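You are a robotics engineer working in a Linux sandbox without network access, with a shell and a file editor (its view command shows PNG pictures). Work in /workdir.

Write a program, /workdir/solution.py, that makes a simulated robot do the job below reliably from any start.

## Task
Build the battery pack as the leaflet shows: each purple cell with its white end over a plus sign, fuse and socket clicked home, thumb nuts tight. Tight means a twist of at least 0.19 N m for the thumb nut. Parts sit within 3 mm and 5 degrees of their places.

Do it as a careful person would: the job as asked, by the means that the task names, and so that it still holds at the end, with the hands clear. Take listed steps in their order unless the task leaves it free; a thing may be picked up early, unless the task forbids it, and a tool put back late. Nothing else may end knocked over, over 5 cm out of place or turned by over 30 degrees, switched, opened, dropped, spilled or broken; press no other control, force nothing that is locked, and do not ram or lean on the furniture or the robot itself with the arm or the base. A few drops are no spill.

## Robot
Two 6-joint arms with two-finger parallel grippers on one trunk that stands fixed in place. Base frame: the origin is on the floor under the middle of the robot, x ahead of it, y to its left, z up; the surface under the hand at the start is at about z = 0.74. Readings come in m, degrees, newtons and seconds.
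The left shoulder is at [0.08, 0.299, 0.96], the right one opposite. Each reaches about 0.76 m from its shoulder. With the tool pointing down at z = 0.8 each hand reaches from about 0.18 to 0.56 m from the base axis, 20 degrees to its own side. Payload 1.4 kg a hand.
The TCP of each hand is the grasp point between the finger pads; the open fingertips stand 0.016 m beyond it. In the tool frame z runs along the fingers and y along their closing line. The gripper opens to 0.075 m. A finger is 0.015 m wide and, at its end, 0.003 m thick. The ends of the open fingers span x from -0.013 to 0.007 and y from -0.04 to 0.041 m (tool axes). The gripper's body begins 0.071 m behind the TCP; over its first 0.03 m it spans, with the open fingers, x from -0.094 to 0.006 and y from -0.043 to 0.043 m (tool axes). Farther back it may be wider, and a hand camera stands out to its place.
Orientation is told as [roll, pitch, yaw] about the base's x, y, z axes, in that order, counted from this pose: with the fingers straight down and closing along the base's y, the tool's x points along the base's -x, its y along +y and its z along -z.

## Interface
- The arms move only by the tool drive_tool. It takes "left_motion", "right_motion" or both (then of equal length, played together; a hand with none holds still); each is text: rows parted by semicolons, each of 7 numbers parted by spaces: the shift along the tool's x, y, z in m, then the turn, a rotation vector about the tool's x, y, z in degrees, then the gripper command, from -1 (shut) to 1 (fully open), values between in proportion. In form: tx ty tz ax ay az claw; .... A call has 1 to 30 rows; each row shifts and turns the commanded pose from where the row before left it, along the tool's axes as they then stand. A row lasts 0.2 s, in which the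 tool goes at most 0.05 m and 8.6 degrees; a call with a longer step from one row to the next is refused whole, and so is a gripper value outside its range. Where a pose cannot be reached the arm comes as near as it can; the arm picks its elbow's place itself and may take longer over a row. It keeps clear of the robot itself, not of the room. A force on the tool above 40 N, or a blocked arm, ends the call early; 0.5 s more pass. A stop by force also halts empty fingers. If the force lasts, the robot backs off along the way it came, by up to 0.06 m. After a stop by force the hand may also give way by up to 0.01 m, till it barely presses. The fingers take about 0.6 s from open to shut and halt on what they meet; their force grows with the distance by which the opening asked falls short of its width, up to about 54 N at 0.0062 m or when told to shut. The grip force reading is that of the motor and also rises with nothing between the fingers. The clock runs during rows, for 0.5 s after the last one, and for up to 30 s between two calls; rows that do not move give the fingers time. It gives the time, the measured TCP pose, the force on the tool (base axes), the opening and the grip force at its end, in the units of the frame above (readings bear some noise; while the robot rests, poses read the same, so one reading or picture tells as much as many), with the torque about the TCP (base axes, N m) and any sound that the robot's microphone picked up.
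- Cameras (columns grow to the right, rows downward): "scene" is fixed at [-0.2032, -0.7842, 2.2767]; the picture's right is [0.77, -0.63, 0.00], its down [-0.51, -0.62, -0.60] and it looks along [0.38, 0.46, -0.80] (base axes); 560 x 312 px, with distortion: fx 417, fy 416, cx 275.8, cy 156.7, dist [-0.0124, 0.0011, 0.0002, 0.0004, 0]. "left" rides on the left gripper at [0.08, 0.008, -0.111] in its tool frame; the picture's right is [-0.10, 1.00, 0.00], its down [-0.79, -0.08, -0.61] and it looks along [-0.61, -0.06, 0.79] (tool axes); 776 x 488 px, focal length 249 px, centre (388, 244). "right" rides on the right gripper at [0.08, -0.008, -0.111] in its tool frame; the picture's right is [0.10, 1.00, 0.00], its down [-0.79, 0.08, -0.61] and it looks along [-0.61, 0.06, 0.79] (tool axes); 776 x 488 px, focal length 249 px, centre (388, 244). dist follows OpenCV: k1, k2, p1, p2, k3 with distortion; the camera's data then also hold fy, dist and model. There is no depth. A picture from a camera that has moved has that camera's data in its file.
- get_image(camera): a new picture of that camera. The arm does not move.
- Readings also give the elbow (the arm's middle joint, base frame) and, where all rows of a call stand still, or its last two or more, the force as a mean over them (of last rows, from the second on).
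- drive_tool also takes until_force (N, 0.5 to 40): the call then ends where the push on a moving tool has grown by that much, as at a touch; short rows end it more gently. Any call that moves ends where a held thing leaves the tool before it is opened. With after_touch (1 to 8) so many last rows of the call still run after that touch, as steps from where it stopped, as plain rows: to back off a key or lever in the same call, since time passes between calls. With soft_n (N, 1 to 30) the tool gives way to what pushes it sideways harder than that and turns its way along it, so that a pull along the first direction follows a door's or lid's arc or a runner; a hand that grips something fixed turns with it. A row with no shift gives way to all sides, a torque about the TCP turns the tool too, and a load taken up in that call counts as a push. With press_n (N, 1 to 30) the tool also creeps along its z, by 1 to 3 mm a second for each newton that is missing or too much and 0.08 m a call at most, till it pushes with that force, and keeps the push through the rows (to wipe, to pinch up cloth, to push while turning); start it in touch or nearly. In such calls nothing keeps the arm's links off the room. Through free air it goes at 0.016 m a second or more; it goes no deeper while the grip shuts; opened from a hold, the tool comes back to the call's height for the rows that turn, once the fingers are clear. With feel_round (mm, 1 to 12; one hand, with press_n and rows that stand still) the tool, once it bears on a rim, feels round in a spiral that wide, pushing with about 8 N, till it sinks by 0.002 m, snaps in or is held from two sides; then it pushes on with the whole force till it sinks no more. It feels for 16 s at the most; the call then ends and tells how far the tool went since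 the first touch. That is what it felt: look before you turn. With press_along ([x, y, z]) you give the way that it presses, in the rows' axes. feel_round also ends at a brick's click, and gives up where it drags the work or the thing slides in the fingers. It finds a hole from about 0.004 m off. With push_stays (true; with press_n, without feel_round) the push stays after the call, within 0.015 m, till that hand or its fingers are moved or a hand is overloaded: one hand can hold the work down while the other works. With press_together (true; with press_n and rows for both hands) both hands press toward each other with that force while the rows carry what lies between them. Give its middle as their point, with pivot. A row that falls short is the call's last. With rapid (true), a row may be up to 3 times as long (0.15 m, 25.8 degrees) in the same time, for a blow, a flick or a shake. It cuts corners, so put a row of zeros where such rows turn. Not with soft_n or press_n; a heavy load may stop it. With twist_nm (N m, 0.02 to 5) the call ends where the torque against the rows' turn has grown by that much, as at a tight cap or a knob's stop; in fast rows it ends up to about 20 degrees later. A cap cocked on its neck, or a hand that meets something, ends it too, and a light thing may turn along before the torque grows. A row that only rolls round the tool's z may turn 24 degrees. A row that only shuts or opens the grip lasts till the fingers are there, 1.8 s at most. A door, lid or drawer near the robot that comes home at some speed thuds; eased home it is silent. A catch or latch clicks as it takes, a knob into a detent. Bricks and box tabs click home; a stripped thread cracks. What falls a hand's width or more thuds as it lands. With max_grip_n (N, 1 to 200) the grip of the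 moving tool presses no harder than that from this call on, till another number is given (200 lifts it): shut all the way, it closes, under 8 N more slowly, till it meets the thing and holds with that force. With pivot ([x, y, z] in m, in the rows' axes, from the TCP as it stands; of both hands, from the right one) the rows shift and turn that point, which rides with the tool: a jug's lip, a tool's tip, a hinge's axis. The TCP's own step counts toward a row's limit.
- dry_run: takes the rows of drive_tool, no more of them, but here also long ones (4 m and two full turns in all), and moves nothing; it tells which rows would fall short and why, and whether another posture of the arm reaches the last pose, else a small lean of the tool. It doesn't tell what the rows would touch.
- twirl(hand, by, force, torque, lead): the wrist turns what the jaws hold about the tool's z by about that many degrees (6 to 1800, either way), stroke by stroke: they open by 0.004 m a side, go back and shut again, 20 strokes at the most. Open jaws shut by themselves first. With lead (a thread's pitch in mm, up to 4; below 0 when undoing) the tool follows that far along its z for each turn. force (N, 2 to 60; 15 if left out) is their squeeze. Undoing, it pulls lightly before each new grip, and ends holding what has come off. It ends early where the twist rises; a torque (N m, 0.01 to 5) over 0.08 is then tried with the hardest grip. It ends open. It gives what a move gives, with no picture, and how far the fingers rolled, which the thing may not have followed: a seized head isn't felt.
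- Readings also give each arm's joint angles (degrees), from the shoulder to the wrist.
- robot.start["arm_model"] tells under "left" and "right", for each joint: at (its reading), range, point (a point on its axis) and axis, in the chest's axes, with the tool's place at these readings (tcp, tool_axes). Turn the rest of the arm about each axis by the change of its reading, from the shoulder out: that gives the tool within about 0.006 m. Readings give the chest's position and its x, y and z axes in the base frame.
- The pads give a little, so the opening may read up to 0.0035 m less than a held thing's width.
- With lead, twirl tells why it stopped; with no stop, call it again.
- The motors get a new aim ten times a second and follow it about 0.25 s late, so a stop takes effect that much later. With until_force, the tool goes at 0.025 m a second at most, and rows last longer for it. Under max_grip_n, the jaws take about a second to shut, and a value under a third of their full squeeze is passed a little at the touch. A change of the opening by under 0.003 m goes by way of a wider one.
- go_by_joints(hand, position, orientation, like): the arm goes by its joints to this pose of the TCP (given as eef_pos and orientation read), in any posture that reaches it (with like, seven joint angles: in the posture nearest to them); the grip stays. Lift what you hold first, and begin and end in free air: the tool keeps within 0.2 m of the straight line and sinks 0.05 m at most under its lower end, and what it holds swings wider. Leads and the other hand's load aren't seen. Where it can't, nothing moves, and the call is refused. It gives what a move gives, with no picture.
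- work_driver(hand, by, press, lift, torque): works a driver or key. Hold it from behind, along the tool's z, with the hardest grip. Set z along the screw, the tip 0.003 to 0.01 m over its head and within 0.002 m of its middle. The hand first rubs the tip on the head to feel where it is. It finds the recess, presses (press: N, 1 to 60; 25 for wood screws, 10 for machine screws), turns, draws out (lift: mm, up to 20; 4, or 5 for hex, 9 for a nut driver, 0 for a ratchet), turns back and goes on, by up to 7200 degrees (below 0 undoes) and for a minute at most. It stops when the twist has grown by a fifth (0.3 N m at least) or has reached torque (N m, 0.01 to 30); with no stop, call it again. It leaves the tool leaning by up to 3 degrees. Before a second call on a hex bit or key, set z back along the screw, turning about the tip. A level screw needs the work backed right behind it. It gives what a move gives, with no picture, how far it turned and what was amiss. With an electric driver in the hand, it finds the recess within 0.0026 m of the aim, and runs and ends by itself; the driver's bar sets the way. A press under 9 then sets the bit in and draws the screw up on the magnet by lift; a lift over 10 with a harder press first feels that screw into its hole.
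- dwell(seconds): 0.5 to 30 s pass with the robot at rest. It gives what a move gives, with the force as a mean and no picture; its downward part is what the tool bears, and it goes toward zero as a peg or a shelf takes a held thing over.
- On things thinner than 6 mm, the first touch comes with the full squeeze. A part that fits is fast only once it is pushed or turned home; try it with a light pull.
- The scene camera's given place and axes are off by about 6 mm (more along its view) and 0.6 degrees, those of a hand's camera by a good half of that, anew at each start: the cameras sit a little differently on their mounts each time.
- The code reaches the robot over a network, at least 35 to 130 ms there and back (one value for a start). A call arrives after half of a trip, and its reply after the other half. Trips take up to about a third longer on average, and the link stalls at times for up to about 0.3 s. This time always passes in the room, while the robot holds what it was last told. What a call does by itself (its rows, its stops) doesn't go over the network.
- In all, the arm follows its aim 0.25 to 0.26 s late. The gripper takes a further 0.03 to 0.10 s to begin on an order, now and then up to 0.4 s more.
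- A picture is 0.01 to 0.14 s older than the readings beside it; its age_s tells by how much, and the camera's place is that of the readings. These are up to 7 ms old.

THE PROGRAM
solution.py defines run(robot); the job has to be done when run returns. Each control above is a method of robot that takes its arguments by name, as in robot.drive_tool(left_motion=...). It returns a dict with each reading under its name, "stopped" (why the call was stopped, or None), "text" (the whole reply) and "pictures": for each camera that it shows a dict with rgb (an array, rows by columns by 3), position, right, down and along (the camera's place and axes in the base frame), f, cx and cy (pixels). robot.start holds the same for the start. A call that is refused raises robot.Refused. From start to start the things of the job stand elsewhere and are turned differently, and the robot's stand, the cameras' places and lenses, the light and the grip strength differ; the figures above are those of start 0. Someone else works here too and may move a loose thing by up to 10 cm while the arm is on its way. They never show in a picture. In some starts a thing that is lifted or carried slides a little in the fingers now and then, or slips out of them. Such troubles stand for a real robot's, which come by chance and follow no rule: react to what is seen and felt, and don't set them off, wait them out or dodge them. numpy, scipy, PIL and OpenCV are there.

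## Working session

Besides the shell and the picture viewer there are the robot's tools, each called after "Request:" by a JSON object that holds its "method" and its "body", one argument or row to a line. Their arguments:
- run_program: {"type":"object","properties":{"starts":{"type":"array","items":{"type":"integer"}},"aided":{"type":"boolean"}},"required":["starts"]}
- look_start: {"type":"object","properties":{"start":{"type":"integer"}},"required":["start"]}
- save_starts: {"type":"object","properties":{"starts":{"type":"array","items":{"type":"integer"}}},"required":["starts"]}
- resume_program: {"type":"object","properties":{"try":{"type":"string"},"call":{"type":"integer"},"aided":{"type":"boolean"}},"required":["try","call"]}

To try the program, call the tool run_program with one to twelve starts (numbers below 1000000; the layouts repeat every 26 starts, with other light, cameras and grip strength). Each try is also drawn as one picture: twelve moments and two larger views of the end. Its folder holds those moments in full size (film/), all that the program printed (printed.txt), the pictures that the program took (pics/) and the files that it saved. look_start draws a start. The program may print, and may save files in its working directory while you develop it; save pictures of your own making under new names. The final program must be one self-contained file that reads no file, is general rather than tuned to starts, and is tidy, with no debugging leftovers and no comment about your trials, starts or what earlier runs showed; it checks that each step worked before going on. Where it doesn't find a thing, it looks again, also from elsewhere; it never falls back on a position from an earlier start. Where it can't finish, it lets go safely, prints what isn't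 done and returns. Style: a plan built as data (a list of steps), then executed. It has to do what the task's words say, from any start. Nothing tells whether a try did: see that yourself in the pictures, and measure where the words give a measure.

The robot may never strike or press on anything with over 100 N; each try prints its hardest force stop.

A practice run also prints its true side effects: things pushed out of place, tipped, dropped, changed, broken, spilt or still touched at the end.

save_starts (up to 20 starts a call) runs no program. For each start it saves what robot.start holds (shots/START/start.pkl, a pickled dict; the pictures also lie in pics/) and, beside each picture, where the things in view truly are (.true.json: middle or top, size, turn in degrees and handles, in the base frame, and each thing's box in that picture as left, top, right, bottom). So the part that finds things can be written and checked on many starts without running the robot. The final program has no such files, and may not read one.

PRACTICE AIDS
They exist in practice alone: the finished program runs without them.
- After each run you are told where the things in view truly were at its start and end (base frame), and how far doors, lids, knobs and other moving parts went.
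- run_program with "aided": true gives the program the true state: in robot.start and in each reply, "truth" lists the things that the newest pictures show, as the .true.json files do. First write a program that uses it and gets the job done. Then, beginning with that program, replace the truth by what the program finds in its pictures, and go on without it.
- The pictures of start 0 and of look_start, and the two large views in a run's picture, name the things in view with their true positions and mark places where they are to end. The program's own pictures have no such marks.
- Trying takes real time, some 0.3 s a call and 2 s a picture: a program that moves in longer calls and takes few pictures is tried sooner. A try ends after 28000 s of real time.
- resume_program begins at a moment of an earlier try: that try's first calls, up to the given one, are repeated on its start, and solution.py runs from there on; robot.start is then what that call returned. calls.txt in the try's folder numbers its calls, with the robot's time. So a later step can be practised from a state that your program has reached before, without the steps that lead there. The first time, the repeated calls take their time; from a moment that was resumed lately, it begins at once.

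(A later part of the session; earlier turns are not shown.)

```bash
cd /workdir/dev; cat src/c_vision.py src/d_hand.py
```

```text
from a_geom import *  # dev

# ---------------------------------------------------------------- fitting shapes to pictures

UNSEEN, OTHER, BENCH, PALE, GREY, DARK, BLACK, RED, ORANGE, YELLOW, GREEN, BLUE, PURPLE = range(13)
# What things are made of: a typical colour, and the tints that it shows in pictures, the usual one first.
PAINTS = {
    "background": ((110, 150, 185), (UNSEEN, *range(1, 13))),
    "hand": ((50, 52, 58), (UNSEEN, DARK, BLACK, GREY)),
    "plastic": ((185, 188, 192), (GREY, PALE, DARK)),
    "base": ((150, 152, 155), (GREY, PALE, DARK)),
    "floor": ((120, 122, 126), (GREY, PALE, DARK)),
    "steel": ((215, 215, 220), (GREY, PALE, DARK, BENCH, OTHER)),
    "white": ((225, 226, 228), (GREY, PALE)),
    "hole": ((100, 125, 150), (UNSEEN, *range(1, 13))),
    "ink": ((22, 22, 24), (BLACK, DARK)),
    "slate": ((62, 65, 72), (DARK, BLACK, GREY)),
    "red": ((200, 50, 45), (RED,)),
    "blue": ((40, 75, 170), (BLUE,)),
    "purple": ((135, 70, 190), (PURPLE,)),
    "orange": ((220, 100, 30), (ORANGE, RED)),
    "yellow": ((205, 175, 25), (YELLOW,)),
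    "brass": ((150, 115, 25), (YELLOW, ORANGE, BLACK, OTHER)),
    "bore": ((50, 30, 5), (UNSEEN, *range(1, 13))),
    "green": ((50, 115, 65), (GREEN,))}
PAINT_COLOURS = np.array([colour for colour, _ in PAINTS.values()], float)
PAINT_TINTS = np.array([np.isin(np.arange(13), tints) for _, tints in PAINTS.values()])
USUAL_TINTS = np.array([tints[0] for _, tints in PAINTS.values()])


@functools.lru_cache(maxsize=64)
def paint_numbers(shape):
    return np.array([list(PAINTS).index(name) for name in shape.paints])


class View:
    """A picture, with the camera's pose and the shapes of the hand that hide part of it."""

    def __init__(self, picture, camera):
        self.rgb = cv2.GaussianBlur(np.ascontiguousarray(picture["rgb"]), (0, 0), 0.6)
        self.focal = picture["f"]
        self.centre = np.array([picture["cx"], picture["cy"]]) - 0.5
        self.camera = camera
        self.riders, self.sighting, self.balance = [], None, np.ones(3, np.float32)

    def pixels(self, local):
        return local[..., :2] / np.maximum(local[..., 2:], 1e-6) * self.focal + self.centre

    def project(self, points):
        return self.pixels(apply(inv(self.camera), points))

    def rays(self, pixels):
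        flat = (np.asarray(pixels) - self.centre) / self.focal
        return np.concatenate([flat, np.ones_like(flat[..., :1])], -1)

    def on_level(self, pixels, height):
        """Where the pixels' rays meet the level plane at that height."""
        rays = self.rays(pixels) @ self.camera[:3, :3].T
        return self.camera[:3, 3] + rays * (height - self.camera[2, 3]) / np.minimum(rays[..., 2:], -1e-6)

    def inside(self, pixels, margin=3):
        return ((pixels > margin) & (pixels < np.array(self.rgb.shape[1::-1]) - 1 - margin)).all(-1)

    def sample(self, pixels):
        if not pixels.size:
            return np.zeros((*pixels.shape[:-1], 3))
        pixels = pixels.astype(np.float32)
        return cv2.remap(self.rgb, pixels[..., 0], pixels[..., 1], cv2.INTER_LINEAR,
                         borderMode=cv2.BORDER_REPLICATE).astype(np.float32)

    def tints(self):
        """The kind of colour at each pixel."""
        hue, saturation, value = cv2.split(cv2.cvtColor(self.rgb * self.balance / 185, cv2.COLOR_RGB2HSV))
        bluish = (hue > 192) & (hue < 232)
        vivid = (saturation > 0.42) & (value > 0.22)
        rules = {RED: vivid & ((hue < 11) | (hue > 335)),
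                 ORANGE: vivid & (hue < 31),
                 YELLOW: vivid & (hue < 64),
                 GREEN: (saturation > 0.25) & (value > 0.2) & (hue > 108) & (hue < 175),
                 PURPLE: (saturation > 0.25) & (value > 0.22) & (hue > 245) & (hue < 310),
                 BLUE: vivid & (hue > 200) & (hue < 245) & (saturation > 0.63),
                 BLACK: value < 0.2,
                 BENCH: bluish & (saturation > 0.27) & (value > 0.5),
                 DARK: (value < 0.55) & (saturation < 0.36),
                 PALE: bluish & (saturation > 0.15),
                 GREY: saturation < 0.2}
        tints = np.select(list(rules.values()), list(rules), OTHER).astype(np.uint8)
        rows, columns = tints.shape
        coarse = np.mgrid[2:rows:4, 2:columns:4][::-1].transpose(1, 2, 0)
        hand = (self.trace([], self.rays(coarse.reshape(-1, 2)))[1] >= 0).reshape(coarse.shape[:2])
        hand = cv2.dilate(hand.astype(np.uint8), np.ones((3, 3), np.uint8))
        tints[cv2.resize(hand, (columns, rows), interpolation=cv2.INTER_NEAREST) > 0] = UNSEEN
        return tints

    def tints_at(self, points):
        local = apply(inv(self.camera), points)
        pixels = self.pixels(local)
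        seen = (local[..., 2] > 20) & self.inside(pixels, 0)
        column, row = np.moveaxis(np.rint(pixels * seen[..., None]).astype(int), -1, 0)
        return np.where(seen, self.tints[row, column], UNSEEN)

    def trace(self, bodies, rays):
        """Depth, body number, paint and expected colour for rays in the camera's frame."""
        depth, which = np.full(len(rays), np.inf), np.full(len(rays), -1)
        paint, light = np.zeros(len(rays), int), np.ones(len(rays))
        bodies = list(bodies) + [(shape, self.camera @ at) for shape, at in self.riders]
        for number, (shape, at) in enumerate(bodies):
            eye = inv(at) @ self.camera
            turned = rays @ eye[:3, :3].T
            near = np.flatnonzero(shape.may_meet(eye[:3, 3], turned))
            if len(near):
                reach, solid, normal = shape.cast(eye[:3, 3], turned[near])
                first = reach < depth[near]
                hit = near[first]
                depth[hit], which[hit] = reach[first], number
                paint[hit] = paint_numbers(shape)[solid[first]]
                light[hit] = 0.7 + 0.3 * normal[first] @ at[2, :3]
        return depth, which, paint, PAINT_COLOURS[paint] * light[:, None]


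def colour_balance(views):
    """Gains that give the bench its usual colour in the pictures of one camera."""
    colours = []
    for view in views:
        pixels = view.project(view.camera[:3, 3] * [1, 1, 0] + grid(range(-60, 121, 10), range(-150, 151, 10), 0))
        colours.append(view.sample(pixels[None, view.inside(pixels)])[0])
    colours = np.vstack(colours).astype(np.float32)
    hue, saturation, value = cv2.cvtColor(colours[None], cv2.COLOR_RGB2HSV)[0].T
    bench = (hue > 185) & (hue < 235) & (saturation > 0.22) & (saturation < 0.62) & (value > 80)
    bench &= saturation >= np.percentile(saturation[bench], 30)
    return (PAINT_COLOURS[0] / np.median(colours[bench], 0)).astype(np.float32)


class Edges:
    """The edges of one body that a view should show, and what lies on either side of each."""

    SIDES = np.array([1, -1])[:, None, None]

    def __init__(self, view, shape, at, others=(), most=700, margin=3.0):
        self.view = view
        seen = inv(view.camera) @ at
        points, tangents = shape.outline(inv(seen)[:3, 3])
        local = apply(seen, points)
        keep = np.flatnonzero((local[:, 2] > 25) & view.inside(view.pixels(local)))
        runs = np.abs(tangents[keep]).argmax(1)
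        rare_first = np.random.default_rng(0).random(len(keep)) * np.bincount(runs, minlength=3)[runs]
        keep = keep[np.argsort(rare_first)[:4 * most]]
        bodies = [(shape, at)] + list(others)
        depth = view.trace(bodies, local[keep] / local[keep, 2:])[0]
        keep = keep[depth > local[keep, 2] - 0.08]
        pixels = view.pixels(local[keep])
        run = view.pixels(local[keep] + 0.1 * tangents[keep] @ seen[:3, :3].T) - pixels
        normals = unit(run[:, ::-1] * [1, -1])
        probes = (pixels + self.SIDES * normals).reshape(-1, 2)
        depth, which, paint, colour = (a.reshape(2, len(keep), *a.shape[1:])
                                       for a in view.trace(bodies, view.rays(probes)))
        colour = np.where(paint[..., None] == 0, view.sample(pixels + margin * self.SIDES * normals),
                          colour / view.balance)
        step = colour[0] - colour[1]
        covered = ((which > 0) & (depth < local[keep, 2] - 1.5)).any(0)
        plain = (np.linalg.norm(step, axis=1) > 40) | (which < 0).any(0)
        good = np.flatnonzero(plain & ~covered & (which == 0).any(0))[:most]
        self.index, self.paint = keep[good], paint[:, good]
        self.points, self.normals, self.step = points[self.index], normals[good], step[good]
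        self.found, self.weight = pixels[good], np.zeros(len(good))

    def tints_agree(self, at, moves):
        """For each move in the picture, side and edge: whether the tint there is what it should be."""
        allowed = PAINT_TINTS[self.paint]
        for side in (0, 1):
            bare = np.flatnonzero(self.paint[side] == 0)
            allowed[side, bare, USUAL_TINTS[self.paint[1 - side, bare]]] = False
        probes = self.view.project(apply(at, self.points)) + np.where(
            self.paint == 0, 2.6, 1.6)[..., None] * self.SIDES * self.normals
        column, row = np.moveaxis(np.rint(probes).astype(int) + np.array(moves, int)[:, None, None], -1, 0)
        rows, columns = self.view.tints.shape
        tints = self.view.tints[row.clip(0, rows - 1), column.clip(0, columns - 1)]
        return allowed[[[0], [1]], np.arange(len(self.points)), tints]

    def slid(self, at, mm):
        """The pose, moved across the view by `mm` at most, at which the tints agree best."""
        if len(self.points) < 8:
            return at
        middle = apply(at, self.points.mean(0))
        scale = apply(inv(self.view.camera), middle)[2] / self.view.focal
        stride = max(1, int(mm / scale / 6))
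        moves = grid(*[np.arange(-7, 8) * stride] * 2)
        moves = moves[np.hypot(*moves.T) * scale < mm]
        score = self.tints_agree(at, moves).mean((1, 2)) - 0.003 * np.hypot(*moves.T) * scale
        return shift(*self.view.camera[:3, :2] @ moves[score.argmax()] * scale) @ at

    def search(self, at, reach):
        """Finds each edge within `reach` pixels of where the pose puts it."""
        pixels = self.view.project(apply(at, self.points))
        offsets = np.arange(-reach - 1, reach + 1.1, 0.5)
        profile = self.view.sample(pixels[:, None] + offsets[:, None] * self.normals[:, None])
        change = profile[:, 2:] - profile[:, :-2]
        slope = (change * unit(self.step)[:, None]).sum(2)
        slope *= np.clip(slope / (np.linalg.norm(change, axis=2) + 1e-6) / 0.7, 0, 1)
        before, here, after = slope[:, :-2], slope[:, 1:-1], slope[:, 2:]
        offsets = offsets[2:-2]
        full = 0.3 * np.maximum(np.linalg.norm(self.step, axis=1, keepdims=True), 30)
        strength = np.minimum(here / full, 1) * ((here > before) & (here >= after) & (here > 4))
        peak = (strength * np.exp(-0.7 * (offsets / reach) ** 2)).argmax(1)
        pick = np.arange(len(peak)), peak
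        bend = np.minimum(before[pick] - 2 * here[pick] + after[pick], -1e-6)
        fine = np.clip(0.25 * (before[pick] - after[pick]) / bend, -0.3, 0.3)
        self.found = pixels + (offsets[peak] + fine)[:, None] * self.normals
        self.weight = np.clip((strength[pick] - 0.15) / 0.5, 0, 1)

    def misses(self, at):
        return ((self.view.project(apply(at, self.points)) - self.found) * self.normals).sum(1)

    def equations(self, at, scale):
        """Robust normal equations for a nudge of the body's pose."""
        world = apply(at, self.points)
        local = apply(inv(self.view.camera), world)
        slant = (self.normals * local[:, :2]).sum(1) / local[:, 2]
        rate = (np.c_[self.normals, -slant] * self.view.focal / local[:, 2:]) @ self.view.camera[:3, :3].T
        jacobian = np.c_[rate, np.cross(world - at[:3, 3], rate)]
        miss = self.misses(at)
        weight = self.weight / (1 + (miss / scale) ** 2) ** 2
        return (jacobian.T * weight) @ jacobian, -(jacobian.T * weight) @ miss

    def support(self, at):
        return (self.weight / (1 + (self.misses(at) / 0.9) ** 4)).sum()


def stiffness(mm, degrees, axes=np.eye(3)):
    """The information matrix of a pose that is known to so many mm and degrees along the axes."""
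    spread = np.r_[np.ones(3) * mm, np.radians(np.ones(3) * degrees)]
    frame = np.kron(np.eye(2), axes)
    return frame @ np.diag(spread ** -2.0) @ frame.T


class Fit:
    """The pose of a shape that best matches the edges in the views, starting from a guess.

    Where there are several views, each may see the shape a little off, as its camera is.
    With `slide`, the colours first place it in each view, within so many mm."""

    def __init__(self, views, shape, guess, prior, others=(), reaches=(6, 3, 1.5), most=700, slide=0):
        own = [Edges(view, shape, guess, others, 120).slid(guess, slide) if slide else guess for view in views]
        at = own[0] if len(views) == 1 else guess
        firm = stiffness(1.4, 0.3) if len(views) > 1 else stiffness(0.003, 0.001)
        for stage, reach in enumerate(reaches):
            if stage == 0 or np.abs(difference(at, traced) * [1, 1, 1, 40, 40, 40]).max() > 1:
                traced = at
                self.edges = [Edges(view, shape, seen, others, most, reach + 1) for view, seen in zip(views, own)]
            for _ in range(2):
                for edges, seen in zip(self.edges, own):
                    edges.search(seen, reach)
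                for scale in (0.8 * reach, 0.5 * reach):
                    terms = [edges.equations(seen, scale) for edges, seen in zip(self.edges, own)]
                    normals, pulls = np.array([t[0] for t in terms]), np.array([t[1] for t in terms])[..., None]
                    gaps = difference(np.array(own), at)[..., None]
                    apart = np.linalg.norm(gaps[:, :3], axis=1, keepdims=True)
                    tie = firm / (1 + (apart / max(3, np.median(apart))) ** 2)
                    gains = np.linalg.inv(normals + tie)
                    self.information = (tie @ gains @ normals).sum(0)
                    pull = (tie @ gains @ (pulls + normals @ gaps)).sum(0)[:, 0] + prior @ difference(guess, at)
                    step = np.linalg.solve(self.information + prior, pull)
                    steps = gains @ (pulls + tie @ (step[:, None] - gaps))
                    at, own = nudged(at, step), [nudged(seen, delta[:, 0]) for seen, delta in zip(own, steps)]
        self.pose, self.own = at, own
        self.count = sum(len(edges.points) for edges in self.edges)
        self.support = sum(edges.support(seen) for edges, seen in zip(self.edges, own))
        self.share = self.support / max(self.count, 1)

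    def agreement(self):
        """The share of the edges that have the right tints on both sides."""
        return sum(edges.tints_agree(seen, [(0, 0)]).all(1).sum()
                   for edges, seen in zip(self.edges, self.own)) / max(self.count, 1)


class Overhead:
    """The views merged into maps of a patch of the bench, as if seen from straight above."""

    def __init__(self, views, low, high, step=2.0):
        self.views, self.low, self.step = views, np.array(low[:2], float), step
        self.x, self.y = (np.arange(a, b, step, dtype=np.float32) for a, b in zip(low, high))
        self.layers = {}

    def layer(self, view, height):
        """The view's tint at each cell of the level plane at that height."""
        seen = inv(view.camera) @ shift(*self.low, height)
        plane = seen[:3, [1, 0, 3]] * [self.step, self.step, 1]
        lens = np.array([[view.focal, 0, view.centre[0]], [0, view.focal, view.centre[1]], [0, 0, 1]])
        return cv2.warpPerspective(view.tints, lens @ plane, (len(self.y), len(self.x)),
                                   flags=cv2.WARP_INVERSE_MAP | cv2.INTER_NEAREST)

    def weights(self):
        """For each view, how much it counts at each cell: the more, the steeper it looks down on it."""
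        cameras = np.array([view.camera[:3, 3] for view in self.views], np.float32)
        return [np.rint(255 * (z * z / ((self.x[:, None] - x) ** 2 + (self.y - y) ** 2 + z * z)) ** 3).astype(np.uint8)
                for x, y, z in cameras]

    def share(self, tints, height):
        """At each cell, the share of the views that show one of the tints."""
        if height not in self.layers:
            votes = np.zeros((13, len(self.x) * len(self.y)), np.uint16)
            for view, weight in zip(self.views, self.weights):
                near = np.flatnonzero(weight > 1)
                votes[self.layer(view, height).ravel()[near], near] += weight.ravel()[near]
            votes[UNSEEN] = 0
            self.layers[height] = (votes * (np.float32(255) / (votes.sum(0, np.float32) + 1))).astype(np.uint8)
        return self.layers[height][list(tints)].sum(0, np.float32).reshape(len(self.x), -1) / 255

    def cells(self, points):
        index = np.rint((points[..., :2] - self.low) / self.step).astype(int)
        return np.clip(index[..., 0], 0, len(self.x) - 1), np.clip(index[..., 1], 0, len(self.y) - 1)

    def search(self, pattern, yaws, count, apart):
        """The best matches of a pattern, as (score, level pose on the bench), `apart` mm from each other.

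        A pattern lists (weight, tints, height, points); its first entry tells where to try it."""
        maps = [self.share(tints, height) for _, tints, height, _ in pattern]
        anchor = pattern[0][3].mean(0)
        near = cv2.blur(maps[0], (5, 5))[::2, ::2]
        spots = np.argwhere(near > 0.25 * min(near.max(), 0.8) + 0.01) * 2
        if not len(spots):
            return []
        border = int(260 / self.step)
        width = len(self.y) + 2 * border
        maps = [np.pad(shares, border).ravel() for shares in maps]
        scores = np.zeros((len(yaws), len(spots)), np.float32)
        for k, axes in enumerate(turn(Z, yaws)[:, :2, :2]):
            for shares, (weight, _, _, points) in zip(maps, pattern):
                offsets = np.rint((points - anchor) @ axes.T / self.step).astype(int) + border
                scores[k] += weight * shares[(offsets @ [width, 1])[:, None] + spots @ [width, 1]].mean(0)
        scores /= sum(max(entry[0], 0) for entry in pattern)
        spots = spots * self.step + self.low
        best, matches = scores.max(0), []
        while len(matches) < count and best.max() > 0:
            i = best.argmax()
            matches.append((best[i], shift(*spots[i]) @ turn(Z, yaws[scores[:, i].argmax()]) @ shift(*-anchor)))
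            best[np.linalg.norm(spots - spots[i], axis=1) < apart] = 0
        return matches
from b_arm import *  # dev
from c_vision import *  # dev

# ---------------------------------------------------------------- the hand

FULL_GAP = 75.0
TIP = 16.0
# Sections of a finger: tool z, front x, outer and inner face counted from half the gap.
FINGER_SECTIONS = ((TIP, -5.4, 2.74, 0.13), (2, -18, 5.24, 0.13), (-11, -29.8, 7.63, 0.96),
                   (-40, -56.4, 19.84, 2.88), (-54, -72, 28, 3.0))
FINGER_BACK = 5.65
FINGER_CORNERS = 16


def hand_shape(gap):
    solids = [box((-94, 3), (-42, 42), (-66, -85), "hand", 0),
              box((-80, -7), (-39, 39), (-85, -104), "hand", 0),
              rod(2, (-43, 0), 31, (-100, -210), "hand", 0)]
    for side in (1, -1):
        for k in range(4):
            corners = [(x, side * (gap / 2 + y), z) for z, front, outer, inner in FINGER_SECTIONS[k:k + 2]
                       for x, y in ((front, inner), (FINGER_BACK, inner), (FINGER_BACK, outer), (front, inner + 1.5))]
            edges = [(0, 4), (2, 6)] * (k < 3) + [(0, 1), (1, 2), (2, 3), (3, 0)] * (k == 0)
            solids.append(hull(corners, "hand", edges, 1.5))
        solids.append(box((-80, 7), (0, side * (gap / 2 + 29)), (-54, -72), "hand", 0))
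    return Shape(solids)


@functools.lru_cache(maxsize=64)
def hand_points(gap):
    """Points on the hand and its camera, the fingers' corners last; a fourth column has the room that each needs."""
    points = [grid(np.linspace(-95, 8, 6), np.linspace(-43, 43, 5), (-58, -100)),
              grid((-78, -35, 7), (-gap / 2 - 29, gap / 2 + 29), (-54, -72)),
              grid((70, 95), (-20, 0, 20), (-104, -132)), grid((20, 45), (-15, 15), -116),
              grid((-75, -43, -11), (-31, 0, 31), (-140, -190))]
    corners = []
    for side in (1, -1):
        rings = [[(x, side * (gap / 2 + y), z) for x, y in (
            (front, inner), (FINGER_BACK, inner), (FINGER_BACK, outer), (front / 2, 0.8 * outer), (front, inner + 1.5))]
            for z, front, outer, inner in FINGER_SECTIONS]
        corners += [np.array(ring)[[2, 4]] for ring in rings[:4]]
        points += [rings[0], along(*rings[0][:2], 2.5)[0], along(rings[0][2], rings[0][4], 2.5)[0]]
        for step, lower, upper in zip((2.5, 4, 8, 12), rings, rings[1:]):
            points += [along(a, b, step)[0] for a, b in zip(lower, upper)]
    points = np.vstack(points + corners)
    return np.c_[points, 0.04 * np.hypot(points[:, 0], points[:, 2] - TIP)]


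def reported_camera(picture):
    axes = Rotation.from_matrix(np.array([picture[k] for k in ("right", "down", "along")]).T).as_matrix()
    return pose(np.array(picture["position"]) * 1000 - BENCH_Z * Z, axes)


class Arm:
    """One arm. Its poses are true poses: the readings, corrected by the calibration."""

    def __init__(self, robot, side):
        self.robot, self.side = robot, side
        self.sign = 1 if side == "left" else -1
        self.model = Kinematics(robot.start, side)
        self.offsets, self.give, self.base = np.zeros(6), USUAL_GIVE, np.eye(4)
        self.clicks = 0
        self.read(robot.start)
        self.told_mount = inv(self.model.forward(self.joints)) @ reported_camera(robot.start["pictures"][side])
        self.mount, self.balance, self.sharpness = self.told_mount, np.ones(3, np.float32), 1.0
        self.aim, self.lag, self.error = self.joints, np.zeros(6), np.eye(4)
        self.opening, self.astray = FULL_GAP, False

    def read(self, reply):
        name = self.side + "_"
        axes = Rotation.from_euler("xyz", reply[name + "orientation"], degrees=True).as_matrix()
        told = pose(np.array(reply[name + "eef_pos"]) * 1000 - BENCH_Z * Z, axes) @ POINTING_DOWN
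        self.joints = self.model.inverse(told)
        self.gap = reply[name + "finger_gap"] * 1000
        self.force = np.array(reply[name + "wrist_force"])
        self.moment = np.array(reply[name + "moment"])
        self.stopped = reply["stopped"] or ("out of reach" if "out of reach" in reply["text"] else None)
        self.clicks += "click" in reply["text"]
        extra = [l for l in reply["text"].split("\n") if not l.startswith(("left_", "right_", "chest", "clock", "left joints allow", "right joints allow"))]  # dev
        if self.stopped or extra: log("    TEXT", self.stopped, "|", extra)  # dev

    def tool_at(self, joints):
        return self.base @ self.model.forward(joints + self.offsets + self.give * self.model.weight_torques(joints))

    def joints_for(self, tools):
        joints = self.model.inverse(inv(self.base) @ tools) - self.offsets
        return joints - self.give * self.model.weight_torques(joints)

    @property
    def tool(self):
        return self.tool_at(self.joints)

    def send(self, aims, **options):
        """Plays one row for each joint aim. Tells whether they all ran."""
        tools = self.model.forward(np.vstack([self.aim, aims]))
        claw = np.clip(2 * self.opening / FULL_GAP - 1, -1, 1)
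        rows = [" ".join(f"{v:.6f}" for v in (*step[:3, 3] / 1000, *np.degrees(rotvec(step)), claw))
                for step in inv(tools[:-1]) @ tools[1:]]
        for first in range(0, len(rows), 30):
            motion = {self.side + "_motion": "; ".join(rows[first:first + 30])}
            self.read(self.robot.drive_tool(**motion, **options))
            if self.stopped:
                self.aim, self.astray = self.joints, True
                return False
        self.aim = aims[-1]
        return True

    def get_bearings(self):
        """Rows are steps from the last aim. After a stop, this sets that aim anew; the hand must be in free air."""
        tool = self.model.forward(self.joints)
        angles = Rotation.from_matrix((tool @ POINTING_DOWN)[:3, :3]).as_euler("xyz", degrees=True)
        aim = self.joints
        with contextlib.suppress(self.robot.Refused):
            self.read(self.robot.go_by_joints(hand=self.side, orientation=angles.tolist(),
                                              position=((tool[:3, 3] + BENCH_Z * Z) / 1000).tolist()))
            self.aim, self.astray = aim, False

    def follow(self, waypoints, pace=30.0, **options):
        """Goes through joint waypoints, at some `pace` mm a row at most, starting and ending smoothly."""
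        corners = np.vstack([self.aim, np.atleast_2d(waypoints) + self.lag])
        fine = np.vstack([np.linspace(a, b, 8, endpoint=False) for a, b in zip(corners, corners[1:])] + [corners[-1]])
        tools = self.model.forward(fine)
        steps = inv(tools[:-1]) @ tools[1:]
        turns = np.degrees(Rotation.from_matrix(steps[:, :3, :3]).magnitude())
        rows = np.maximum(np.linalg.norm(steps[:, :3, 3], axis=1) / pace, turns / min(7.5, pace / 3))
        rows = np.r_[0, np.cumsum(rows + 1e-9)]
        count = int(np.ceil(rows[-1])) + 4
        speeds = np.minimum(1, (np.minimum(np.arange(count), np.arange(count)[::-1]) + 0.5) / 3.5)
        marks = np.cumsum(speeds) / speeds.sum() * rows[-1]
        return self.send(np.array([np.interp(marks, rows, column) for column in fine.T]).T, **options)

    def glide(self, target, pace=8.0, **options):
        """Goes straight to a tool pose; what the way has sideways is done first."""
        start = self.tool_at(self.aim - self.lag)
        way = difference(target, start)
        sinking = way[2] < -2 * np.hypot(*way[:2])
        shares = np.linspace(0.1, 1, 10)[:, None] * np.ones(6)
        if sinking:
            shares[:, [0, 1, 3, 4, 5]] = np.minimum(2 * shares[:, :1], 1)
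        joints = self.joints_for(np.array([nudged(start, share * way) for share in shares]))
        return self.follow(self.model.clip(joints), pace, **options)

    def learn_lag(self, trust):
        """After a free descent: notes how far the joints stay behind their aim."""
        self.lag = self.lag + trust * (self.aim - self.joints - self.lag)

    def grip(self, opening, **options):
        self.opening = opening
        return self.send([self.aim], **options)

    def look(self):
        picture = self.robot.get_image(camera=self.side)["pictures"][self.side]
        view = View(picture, None)
        view.arm, view.gap = self, self.gap
        view.joints = self.model.inverse(reported_camera(picture) @ inv(self.told_mount))
        self.situate(view)
        return view

    def situate(self, view):
        view.camera = self.tool_at(view.joints) @ self.mount
        view.balance = self.balance
        view.riders = [(hand_shape(view.gap), inv(self.mount))]
```

```bash
cd /workdir/dev; cat src/e_parts.py src/f_calib.py
```

```text
from c_vision import *  # dev

# ---------------------------------------------------------------- the housing
# Its frame: the origin under the middle of its jig, x toward the blue wall, y toward the cell bay.

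JIG_LIFT = 2.0
FLOOR = 7.6
CELL_YS = 118.2 - 22.22 * np.arange(8)
PLUS_SIDES = (1, 1, -1, -1, 1, 1, -1, -1)
STUDS = grid((27.25, -27.25), (144.1, -144.1))


def housing_shape():
    solids = [box((-58.4, 58.4), (-176.2, 176.2), (0, 3), "base", 6),
              box((-40, 40), (-131, 130.9), (3, FLOOR), "floor", 0),
              box((-42.9, 42.9), (139.1, 157.2), (3, 41.4), "plastic", 3),
              box((-42.9, 42.9), (-157.2, -131), (3, 41.4), "plastic", 3),
              box((-42.9, 42.9), (130.9, 139.1), (3, 26.5), "plastic"),
              box((-40, 40), (-54.7, -50), (FLOOR, 26.5), "plastic"),
              box((-40, 40), (-58.3, -54.7), (FLOOR, 34.8), "plastic"),
              box((0, 4.9), (-124.8, -64.6), (FLOOR, 19.5), "plastic"),
              box((-36.4, -8), (-80, -69.2), (FLOOR, 20.3), "ink", 2),
              box((-40, -19.6), (-91.4, -89.2), (FLOOR, 23.8), "plastic", 2),
              box((-40, -19.6), (-118.3, -116.1), (FLOOR, 23.8), "plastic", 2),
              box((-21.8, -19.6), (-118.3, -89.2), (FLOOR, 23.8), "plastic", 2)]
    for s, paint in ((1, "blue"), (-1, "red")):
        solids += [box((s * 40.9, s * 42.9), (-131, 130.9), (3, 29.7), "plastic", 5),
                   box((s * 39.8, s * 41), (-131, 130.9), (3, 28.2), "plastic", 0),
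                   box((s * 40.9, s * 43), (-50, 130.9), (26.9, 29.8), paint, 5),
                   box((s * 39.7, s * 39.8), (-50, 130.9), (20.6, 28), paint, 5),
                   box((s * 10.8, s * 42.9), (130.9, 139.1), (26.5, 41.5), "plastic", 3),
                   box((s * 10.8, s * 40), (-54.7, -50), (26.5, 34.7), "plastic", 3),
                   box((-50, 50), (s * 158, s * 169.5), (3, 15.1), "ink")]
        solids += [box((s * 43.5, s * 55), (t * 133.7, t * 158), (3, 15.1), "ink") for t in (1, -1)]
    solids += [rod(2, stud, 2.95, (41.4, 57.4), "steel", 2) for stud in STUDS]
    for y in (-68.3, -120.6):
        solids += [rod(2, (31, y), 4.8, (FLOOR, 19.5), "plastic", 2), rod(2, (31, y), 1.8, (19.5, 27), "plastic", 0)]
    solids += [box((-32.4, 32.4), (y - 1.2, y + 1.2), (FLOOR, 17.4), "plastic", 5)
               for y in np.r_[CELL_YS + 11.11, CELL_YS[-1] - 11.11]]
    for y, s in zip(CELL_YS, PLUS_SIDES):
        solids += [box((s * 4.2, s * 31), (y - 7.9, y + 7.9), (FLOOR, FLOOR + 0.1), "ink", 3),
                   box((s * 8.4, s * 18.9), (y - 1.2, y + 1.2), (FLOOR, FLOOR + 0.15), "white", 2.5),
                   box((s * 12.4, s * 14.8), (y - 5.3, y + 5.3), (FLOOR, FLOOR + 0.2), "white", 2.5)]
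    return Shape(solids)


HOUSING = housing_shape()
HOUSING_PATTERN = (
    (2, (RED,), 30, grid(-42, np.arange(-46, 128, 8))),
    (-1, (RED,), 30, grid((-42, -54, -30), np.arange(-130, -55, 10))),
    (1, (GREY, PALE), 41, grid((-36, -12, 12, 36), (-150, -137, 143, 152))),
    (1, (BLACK, DARK), 14, np.vstack([grid(np.arange(-45, 46, 15), (-164, 164)), grid(-50, (-150, -140, 140, 150))])),
    (1, (BLACK, DARK), 8, np.array([(s * x, y) for y, s in zip(CELL_YS, PLUS_SIDES) for x in (22, 27)])),
    (-1, (BENCH,), 20, grid((-30, 0, 25), np.arange(-150, 151, 30))))


# ---------------------------------------------------------------- the parts
# Each has its origin in its middle, and its axes as they are when it sits in the housing.

UPRIGHT = np.eye(4)
HALF_TURNS = (UPRIGHT, turn(Z, 180))


class Kind:
    """A kind of thing.

    rests: the ways it can lie on the bench. twins: the turns that leave it the same.
    likenesses: the turns that leave it looking much the same. holds: where fingers can take it,
    as (closing axis, width, how far the fingertips pass the points, points)."""

    def __init__(self, name, solids, rests=(UPRIGHT,), twins=(UPRIGHT,), likenesses=(UPRIGHT,),
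                 holds=(), unseen=(), spin=None):
        self.name, self.shape, self.body = name, Shape(solids), Shape(solids + list(unseen))
        self.rests = [shift(z=-apply(rest, self.body.corners)[:, 2].min()) @ rest for rest in rests]
        self.twins, self.likenesses, self.holds, self.spin = np.array(twins), likenesses, holds, spin
        self.tint = PAINTS[solids[0].paint][1][0]
        self.size = np.ptp(self.body.corners, axis=0)

    def skin(self):
        """Points on the surface, with a fourth column for the room that they need."""
        points = np.vstack([self.body.corners, self.body.points[::2]])
        points = points[np.unique(np.round(points / 3), axis=0, return_index=True)[1]]
        return np.c_[points, np.zeros(len(points))]

    def pattern(self, rest):
        """What the overhead maps show of it, and around it, when it lies that way."""
        corners = apply(rest, self.shape.corners)
        low, high = corners.min(0), corners.max(0)
        step = 2.0 if self.size.max() < 100 else 4.0
        spots = grid(*[np.arange(a - 12.3, b + 12, step) for a, b in zip(low[:2], high[:2])])
        eye = inv(rest) @ shift(z=2000)
        reach, solid, _ = self.shape.cast(eye[:3, 3], np.c_[spots, np.full(len(spots), -2000)] @ eye[:3, :3].T)
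        on, paints = np.isfinite(reach), self.shape.paints[solid]

        def entry(weight, tints, chosen, height):
            points = np.random.default_rng(0).permutation(spots[chosen])[:30]
            return weight, tints, 6 * round(height / 6 + 0.3), points

        entries = []
        for paint in dict.fromkeys(self.shape.paints):
            chosen = on & (paints == paint)
            if not entries and chosen.sum() < 4:
                entries.append(entry(1, (self.tint,), on, high[2] / 2))
            elif chosen.sum() >= 4 and PAINTS[paint][1][0] != UNSEEN:
                height = np.median(2000 * (1 - reach[chosen]))
                entries.append(entry(0.4 if entries else 1, PAINTS[paint][1][:1], chosen, height))
        apart = cKDTree(spots[on]).query(spots)[0]
        around = (apart > 4) & (apart < 11)
        ground = tuple({BENCH, PALE, BLACK} - {self.tint})
        return entries + [entry(-0.5, (self.tint,), around, entries[0][2] - 2), entry(0.4, ground, around, 0)]


def plate(paint, tabs, strips):
    solids = [box((-2.6, 2.6), (-89.6, 89.6), (-16, 16), paint)]
    solids += [box((-2.7, 2.7), (y - 4.2, y + 4.2), (0, 16.1), "steel", 3) for y in tabs]
    solids += [box((-2.75, 2.75), strip, (-13, 0.5), "steel") for strip in strips]
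    return Kind(paint + " plate", solids, rests=(UPRIGHT, turn(Y, 90)), twins=HALF_TURNS,
                holds=[(X, 5.2, 5, grid(0, np.arange(-78, 79, 26), 11.5)),
                       (Z, 32, 1.5, grid((-0.5, 0.5), np.arange(-60, 61, 30), 0))])


BLUE_PLATE = plate("blue", (-44.4, 44.4), ((-86, -2.8), (2.8, 86)))
RED_PLATE = plate("red", (-66.7, 0, 66.7), ((-86.2, -47.3), (-41.7, 41.7), (47.3, 86.2)))
CELL = Kind(
    "cell",
    [rod(0, (0, 0), 9.2, (-32.6, 20), "purple"), rod(0, (0, 0), 9.2, (20, 32.6), "white"),
     rod(0, (0, 0), 6.6, (-32.6, -32.7), "slate")],
    rests=(UPRIGHT, turn(Y, -90), turn(Y, 90)), twins=turn(X, np.arange(-32, 33, 8)), likenesses=HALF_TURNS, spin=X,
    holds=[(Y, 18.4, 4.5, grid((0, -9, 9, -18, 18, -26, 26), 0, 0)), (X, 65.3, 4, grid(0, 0, 0))])
BAR = Kind(
    "bar", [box((-10, 10), (-96.3, 96.3), (-6.9, 6.9), "slate")],
    rests=(UPRIGHT, turn(Y, 90)), twins=(*HALF_TURNS, turn(X, 180), turn(Y, 180)),
    holds=[(X, 20, 5, grid(0, np.arange(-72, 73, 24), (-1.5, 1.5))),
           (Z, 14, 4, grid((-3, 3), np.arange(-48, 49, 24), 0))])
FUSE = Kind(
    "fuse",
    [box((-13.1, 13.1), (-4.2, 4.2), (-3.7, 15), "orange", 2),
     *(box((s * 3, s * 10.3), (-0.65, 0.65), (-15, -3.7), "steel", 2) for s in (1, -1))],
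    rests=(turn(X, 90), turn(X, 180), turn(Y, 90)), twins=HALF_TURNS,
    likenesses=[shift(z=5.6) @ flip @ shift(z=-5.6) for flip in turn(Y, np.array([0, 90, 180, 270]))],
    holds=[(X, 26.2, 3.5, grid(0, (0, -1.5, 1.5), (5, 8))), (Y, 8.4, 4, grid(0, 0, (7, 10))),
           (Z, 30, 2, grid((-6.5, 6.5), 0, 0))])
SOCKET = Kind(
    "socket",
    [box((-8, 8), (-11.1, 11.1), (-15.9, 15.9), "yellow", 2),
     hull([(*corner, z) for z in (15, 16) for corner in ((-6, 0), (4, 6), (4, -6))], "ink", ((3, 4), (4, 5), (5, 3)), 1),
     *(rod(0, (y, -6.2), 2.3, (-8, -8.1), "ink") for y in (-3.8, 3.8))],
    rests=(UPRIGHT, turn(Y, 90), turn(X, 90)), likenesses=(*HALF_TURNS, turn(X, 180), turn(Y, 180)),
    holds=[(Y, 22.2, 4, grid(0, 0, (0, 7, 11))), (X, 16, 4, grid(0, 0, (0, 7, 11))), (Z, 31.8, 4, grid(0, 0, 0))])
BOARD = Kind(
    "board",
    [box((-19, 19), (-32, 32), (-10, -8.4), "green", 3), box((-10.5, 9.5), (-12, 12), (-8.4, 9.8), "steel", 2),
     *(rod(2, (13, y), 2.7, (-8.4, -8.3), "hole", 1.5) for y in (-26, 26)),
     *(box(x, y, (-8.4, -7), "ink", 2) for x, y in (
         ((-14, -4), (18, 28)), ((0, 4), (19, 25)), ((-14.7, -9), (-24, -18)), ((-5.7, 0), (-24, -18))))],
    likenesses=HALF_TURNS, holds=[(Y, 24, 4.5, grid(-0.5, 0, (1, 4))), (X, 20, 4.5, grid(-0.5, 0, (1, 4)))])
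LID = Kind(
    "lid",
    [box((-7.1, 7.1), (-48.8, 48.8), (-2.2, 18.3), "ink", 3),
     *(rod(2, stud, 7.1, (-6.5, -3), "white", 1.5) for stud in STUDS),
     *(rod(2, stud, 3.6, (-3, -2.9), "hole", 1.5) for stud in STUDS)],
    unseen=[box((-43.5, 43.5), (-157, 157), (-6.5, -3.2), "hole", 12),
            *(box((s * 40.5, s * 43.5), (-129, 129), (-18.5, -6.5), "hole", 12) for s in (1, -1))],
    twins=HALF_TURNS, holds=[(X, 14.2, 5, grid(0, (0, -18, 18, -36, 36), 8))])
NUT = Kind(
    "nut",
    [rod(2, (0, 0), 12.9, (-2.2, 7.5), "brass", 2), rod(2, (0, 0), 6.5, (-7.5, -2.2), "brass", 2),
     rod(2, (0, 0), 3.3, (7.5, 7.6), "bore", 1.5), rod(2, (0, 0), 3.3, (-7.6, -7.5), "bore", 1.5)],
    rests=(UPRIGHT, turn(X, 180), turn(X, 90)), twins=turn(Z, np.arange(0, 360, 10)), spin=Z,
    holds=[(Y, 25.8, 5, grid(0, 0, (3, 5))), (Y, 24, 5, grid((-4.5, 4.5), 0, (3, 6)))])
MAT = Kind(
    "mat",
    [box((-71, 71), (-99, 99), (0, 6), "ink", 6), box((23, 54), (-16.5, -5.5), (6, 19.5), "slate", 3),
     *(box((15, 60), (y - 3, y + 3), (6, 12.5), "slate", 3) for y in (42, 78))], likenesses=HALF_TURNS)
TRAY = Kind(
    "tray",
    [box((-81, 81), (-87.5, 87.5), (0, 4), "ink", 6),
     *(box((-78, 78), (y - 2.2, y + 2.2), (4, 7), "slate", 8) for y in (-72, -54, -30, -12, 12, 30, 54, 72))],
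    likenesses=(UPRIGHT, turn(Z, 90)))
RACK = Kind("rack", [box((-22.5, 22.5), (-70, 70), (-21, -16), "base", 8),
                     *(box((s * 3.2, s * 6.5), (-65, 65), (-16, -7.5), "base", 8) for s in (1, -1))])
CASE = Kind("housing", HOUSING.solids)
from d_hand import *  # dev
from e_parts import *  # dev

# ---------------------------------------------------------------- calibration

EDGE_NOISE = 1.0


def moved_to(information, origin, pivot):
    """The information of a nudge about `origin`, for a nudge about `pivot`."""
    lever = np.eye(6)
    lever[:3, 3:] = np.cross(origin - pivot, np.eye(3))
    return lever.T @ information @ lever


def measure_mount(arm, views):
    """Finds from the fingers' outlines how the camera sits on the hand; gives how well it is known."""
    prior = stiffness(3.5, 0.4)

    def finger_edges(mount, reach):
        found = []
        for view in views:
            bare = copy.copy(view)
            bare.camera, bare.riders = np.eye(4), []
            edges = Edges(bare, hand_shape(view.gap), inv(mount))
            edges.search(inv(mount), reach)
            found.append(edges)
        return found

    def settle(mount):
        for reach in (7, 4, 2.5, 1.5):
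            found = finger_edges(mount, reach)
            for scale in (0.8 * reach, 0.5 * reach, 0.5 * reach):
                hand, told = inv(mount), arm.told_mount[:3, :3]
                terms = [edges.equations(hand, scale) for edges in found]
                lever = np.eye(6)
                lever[:3, 3:] = np.cross(hand[:3, 3], np.eye(3))
                lever = -lever @ np.kron(np.eye(2), told.T)
                information = lever.T @ sum(t[0] for t in terms) @ lever / EDGE_NOISE ** 2 + prior
                pull = lever.T @ sum(t[1] for t in terms) / EDGE_NOISE ** 2 + prior @ difference(arm.told_mount, mount)
                mount = nudged(mount, np.linalg.solve(information, pull))
        return sum(edges.support(inv(mount)) for edges in found), mount, information

    starts = [arm.told_mount @ shift(x, y) for x, y in ((0, 0), (4, 0), (-4, 0), (0, 5), (0, -5))]
    _, arm.mount, information = max(map(settle, starts), key=lambda result: result[0])
    return information


def fit_housing(view, guess, enough):
    """The housing's pose in one view. Its ribs repeat, so other guesses are tried till the fit is good enough."""
    fits = []
    for x, y in ((0, 0), (0, 11), (0, -11), (0, 24), (0, -24), (10, 0), (-10, 0)):
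        fits.append(Fit([view], HOUSING, guess @ shift(x, y), stiffness(12, 3), reaches=(7, 4, 2.5, 1.5), most=450))
        if fits[-1].share > enough or fits[0].count < 250:
            break
    return max(fits, key=lambda fit: fit.share)


class Calibration:
    """The housing's pose and each arm's errors, such that they explain all sightings of the housing."""

    WOBBLE = np.linalg.inv(stiffness(0.6, 0.1))

    def __init__(self, arms, mount_information, housing):
        self.arms, self.housing = arms, housing
        self.sightings, self.shares = {arm: [] for arm in arms}, {arm: [] for arm in arms}
        self.first_housing, self.first_mounts = housing, {arm: arm.mount for arm in arms}
        blocks = [stiffness(np.array([50, 50, 0.01]), np.array([0.001, 0.001, 10]))]
        for arm in arms:
            blocks += [np.diag(OFFSET_SPREAD ** -2.0), np.diag(GIVE_SPREAD ** -2.0), mount_information[arm],
                       stiffness(np.array([1.5, 1.5, 5]), np.array([0.3, 0.3, 0.01]))]
        self.prior = block_diag(*blocks)
        self.values = np.zeros(len(self.prior))

    def adopt(self, values):
        self.housing = nudged(self.first_housing, values[:6])
        for arm, own in zip(self.arms, values[6:].reshape(-1, 4, 6)):
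            arm.offsets, arm.give = own[0], USUAL_GIVE + own[1]
            arm.mount = nudged(self.first_mounts[arm], own[2])
            arm.base = nudged(shift(*arm.model.foot), own[3]) @ shift(*-arm.model.foot)

    def add(self, view, fit):
        information = moved_to(fit.information / EDGE_NOISE ** 2, fit.pose[:3, 3], view.camera[:3, 3])
        spread = np.linalg.inv(information + stiffness(100, 30)) + self.WOBBLE
        view.sighting = inv(fit.pose) @ view.camera, self.WOBBLE @ np.linalg.inv(spread)
        self.sightings[view.arm].append((view.joints, view.sighting[0], np.linalg.cholesky(np.linalg.inv(spread)).T))
        self.shares[view.arm].append(fit.share)
        view.arm.sharpness = np.median(self.shares[view.arm])
        self.solve()

    def take(self, views):
        """Adds the views that show the housing, those from postures like known ones first; sets all their cameras."""
        def strangeness(view):
            return min(np.abs(view.joints - sighting[0]).max() for sighting in self.sightings[view.arm])

        for _ in range(2):
            waiting = [view for view in views if not view.sighting]
            while waiting:
                view = waiting.pop(np.argmin([strangeness(view) for view in waiting]))
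                self.situate(view)
                if (view.tints_at(apply(self.housing, grid(0, range(-150, 151, 50), 20))) != UNSEEN).sum() > 1:
                    fit = fit_housing(view, self.housing, view.arm.sharpness * 0.85)
                    note("   take", view.arm.side, fit.share, fit.count, difference(fit.pose, self.housing) * [1, 1, 1, 57, 57, 57])  # dev
                    if fit.share > view.arm.sharpness * 0.8 and fit.support > 130:
                        self.add(view, fit)
        for view in views:
            self.situate(view)

    def misses(self, arm):
        joints, cameras, roots = map(np.array, zip(*self.sightings[arm]))
        return np.einsum("nij,nj->ni", roots, difference(arm.tool_at(joints) @ arm.mount, self.housing @ cameras))

    def solve(self):
        for _ in range(2):
            normal, pull = self.prior.copy(), -self.prior @ self.values
            for number, arm in enumerate(self.arms):
                if not self.sightings[arm]:
                    continue
                own = np.r_[0:6, 6 + 24 * number:30 + 24 * number]
                trials = []
                for change in np.vstack([np.eye(len(self.values))[own] * 1e-4, np.zeros(len(self.values))]):
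                    self.adopt(self.values + change)
                    trials.append(self.misses(arm))
                miss = trials[-1]
                size = (miss ** 2).sum(1, keepdims=True)
                weight = 1 / np.sqrt(1 + size / max(15, 2 * np.median(size), size[-1, 0] * (len(size) < 4)))
                jacobian = ((np.array(trials[:-1]) - miss) * weight).reshape(len(own), -1) / 1e-4
                normal[np.ix_(own, own)] += jacobian @ jacobian.T
                pull[own] -= jacobian @ (miss * weight).ravel()
            self.values = self.values + np.linalg.solve(normal, pull)
            self.adopt(self.values)

    def situate(self, view):
        """Sets the view's camera pose from the calibration and from what the view itself shows of the housing."""
        view.arm.situate(view)
        if view.sighting:
            camera, gain = view.sighting
            view.camera = nudged(view.camera, gain @ difference(self.housing @ camera, view.camera))
```

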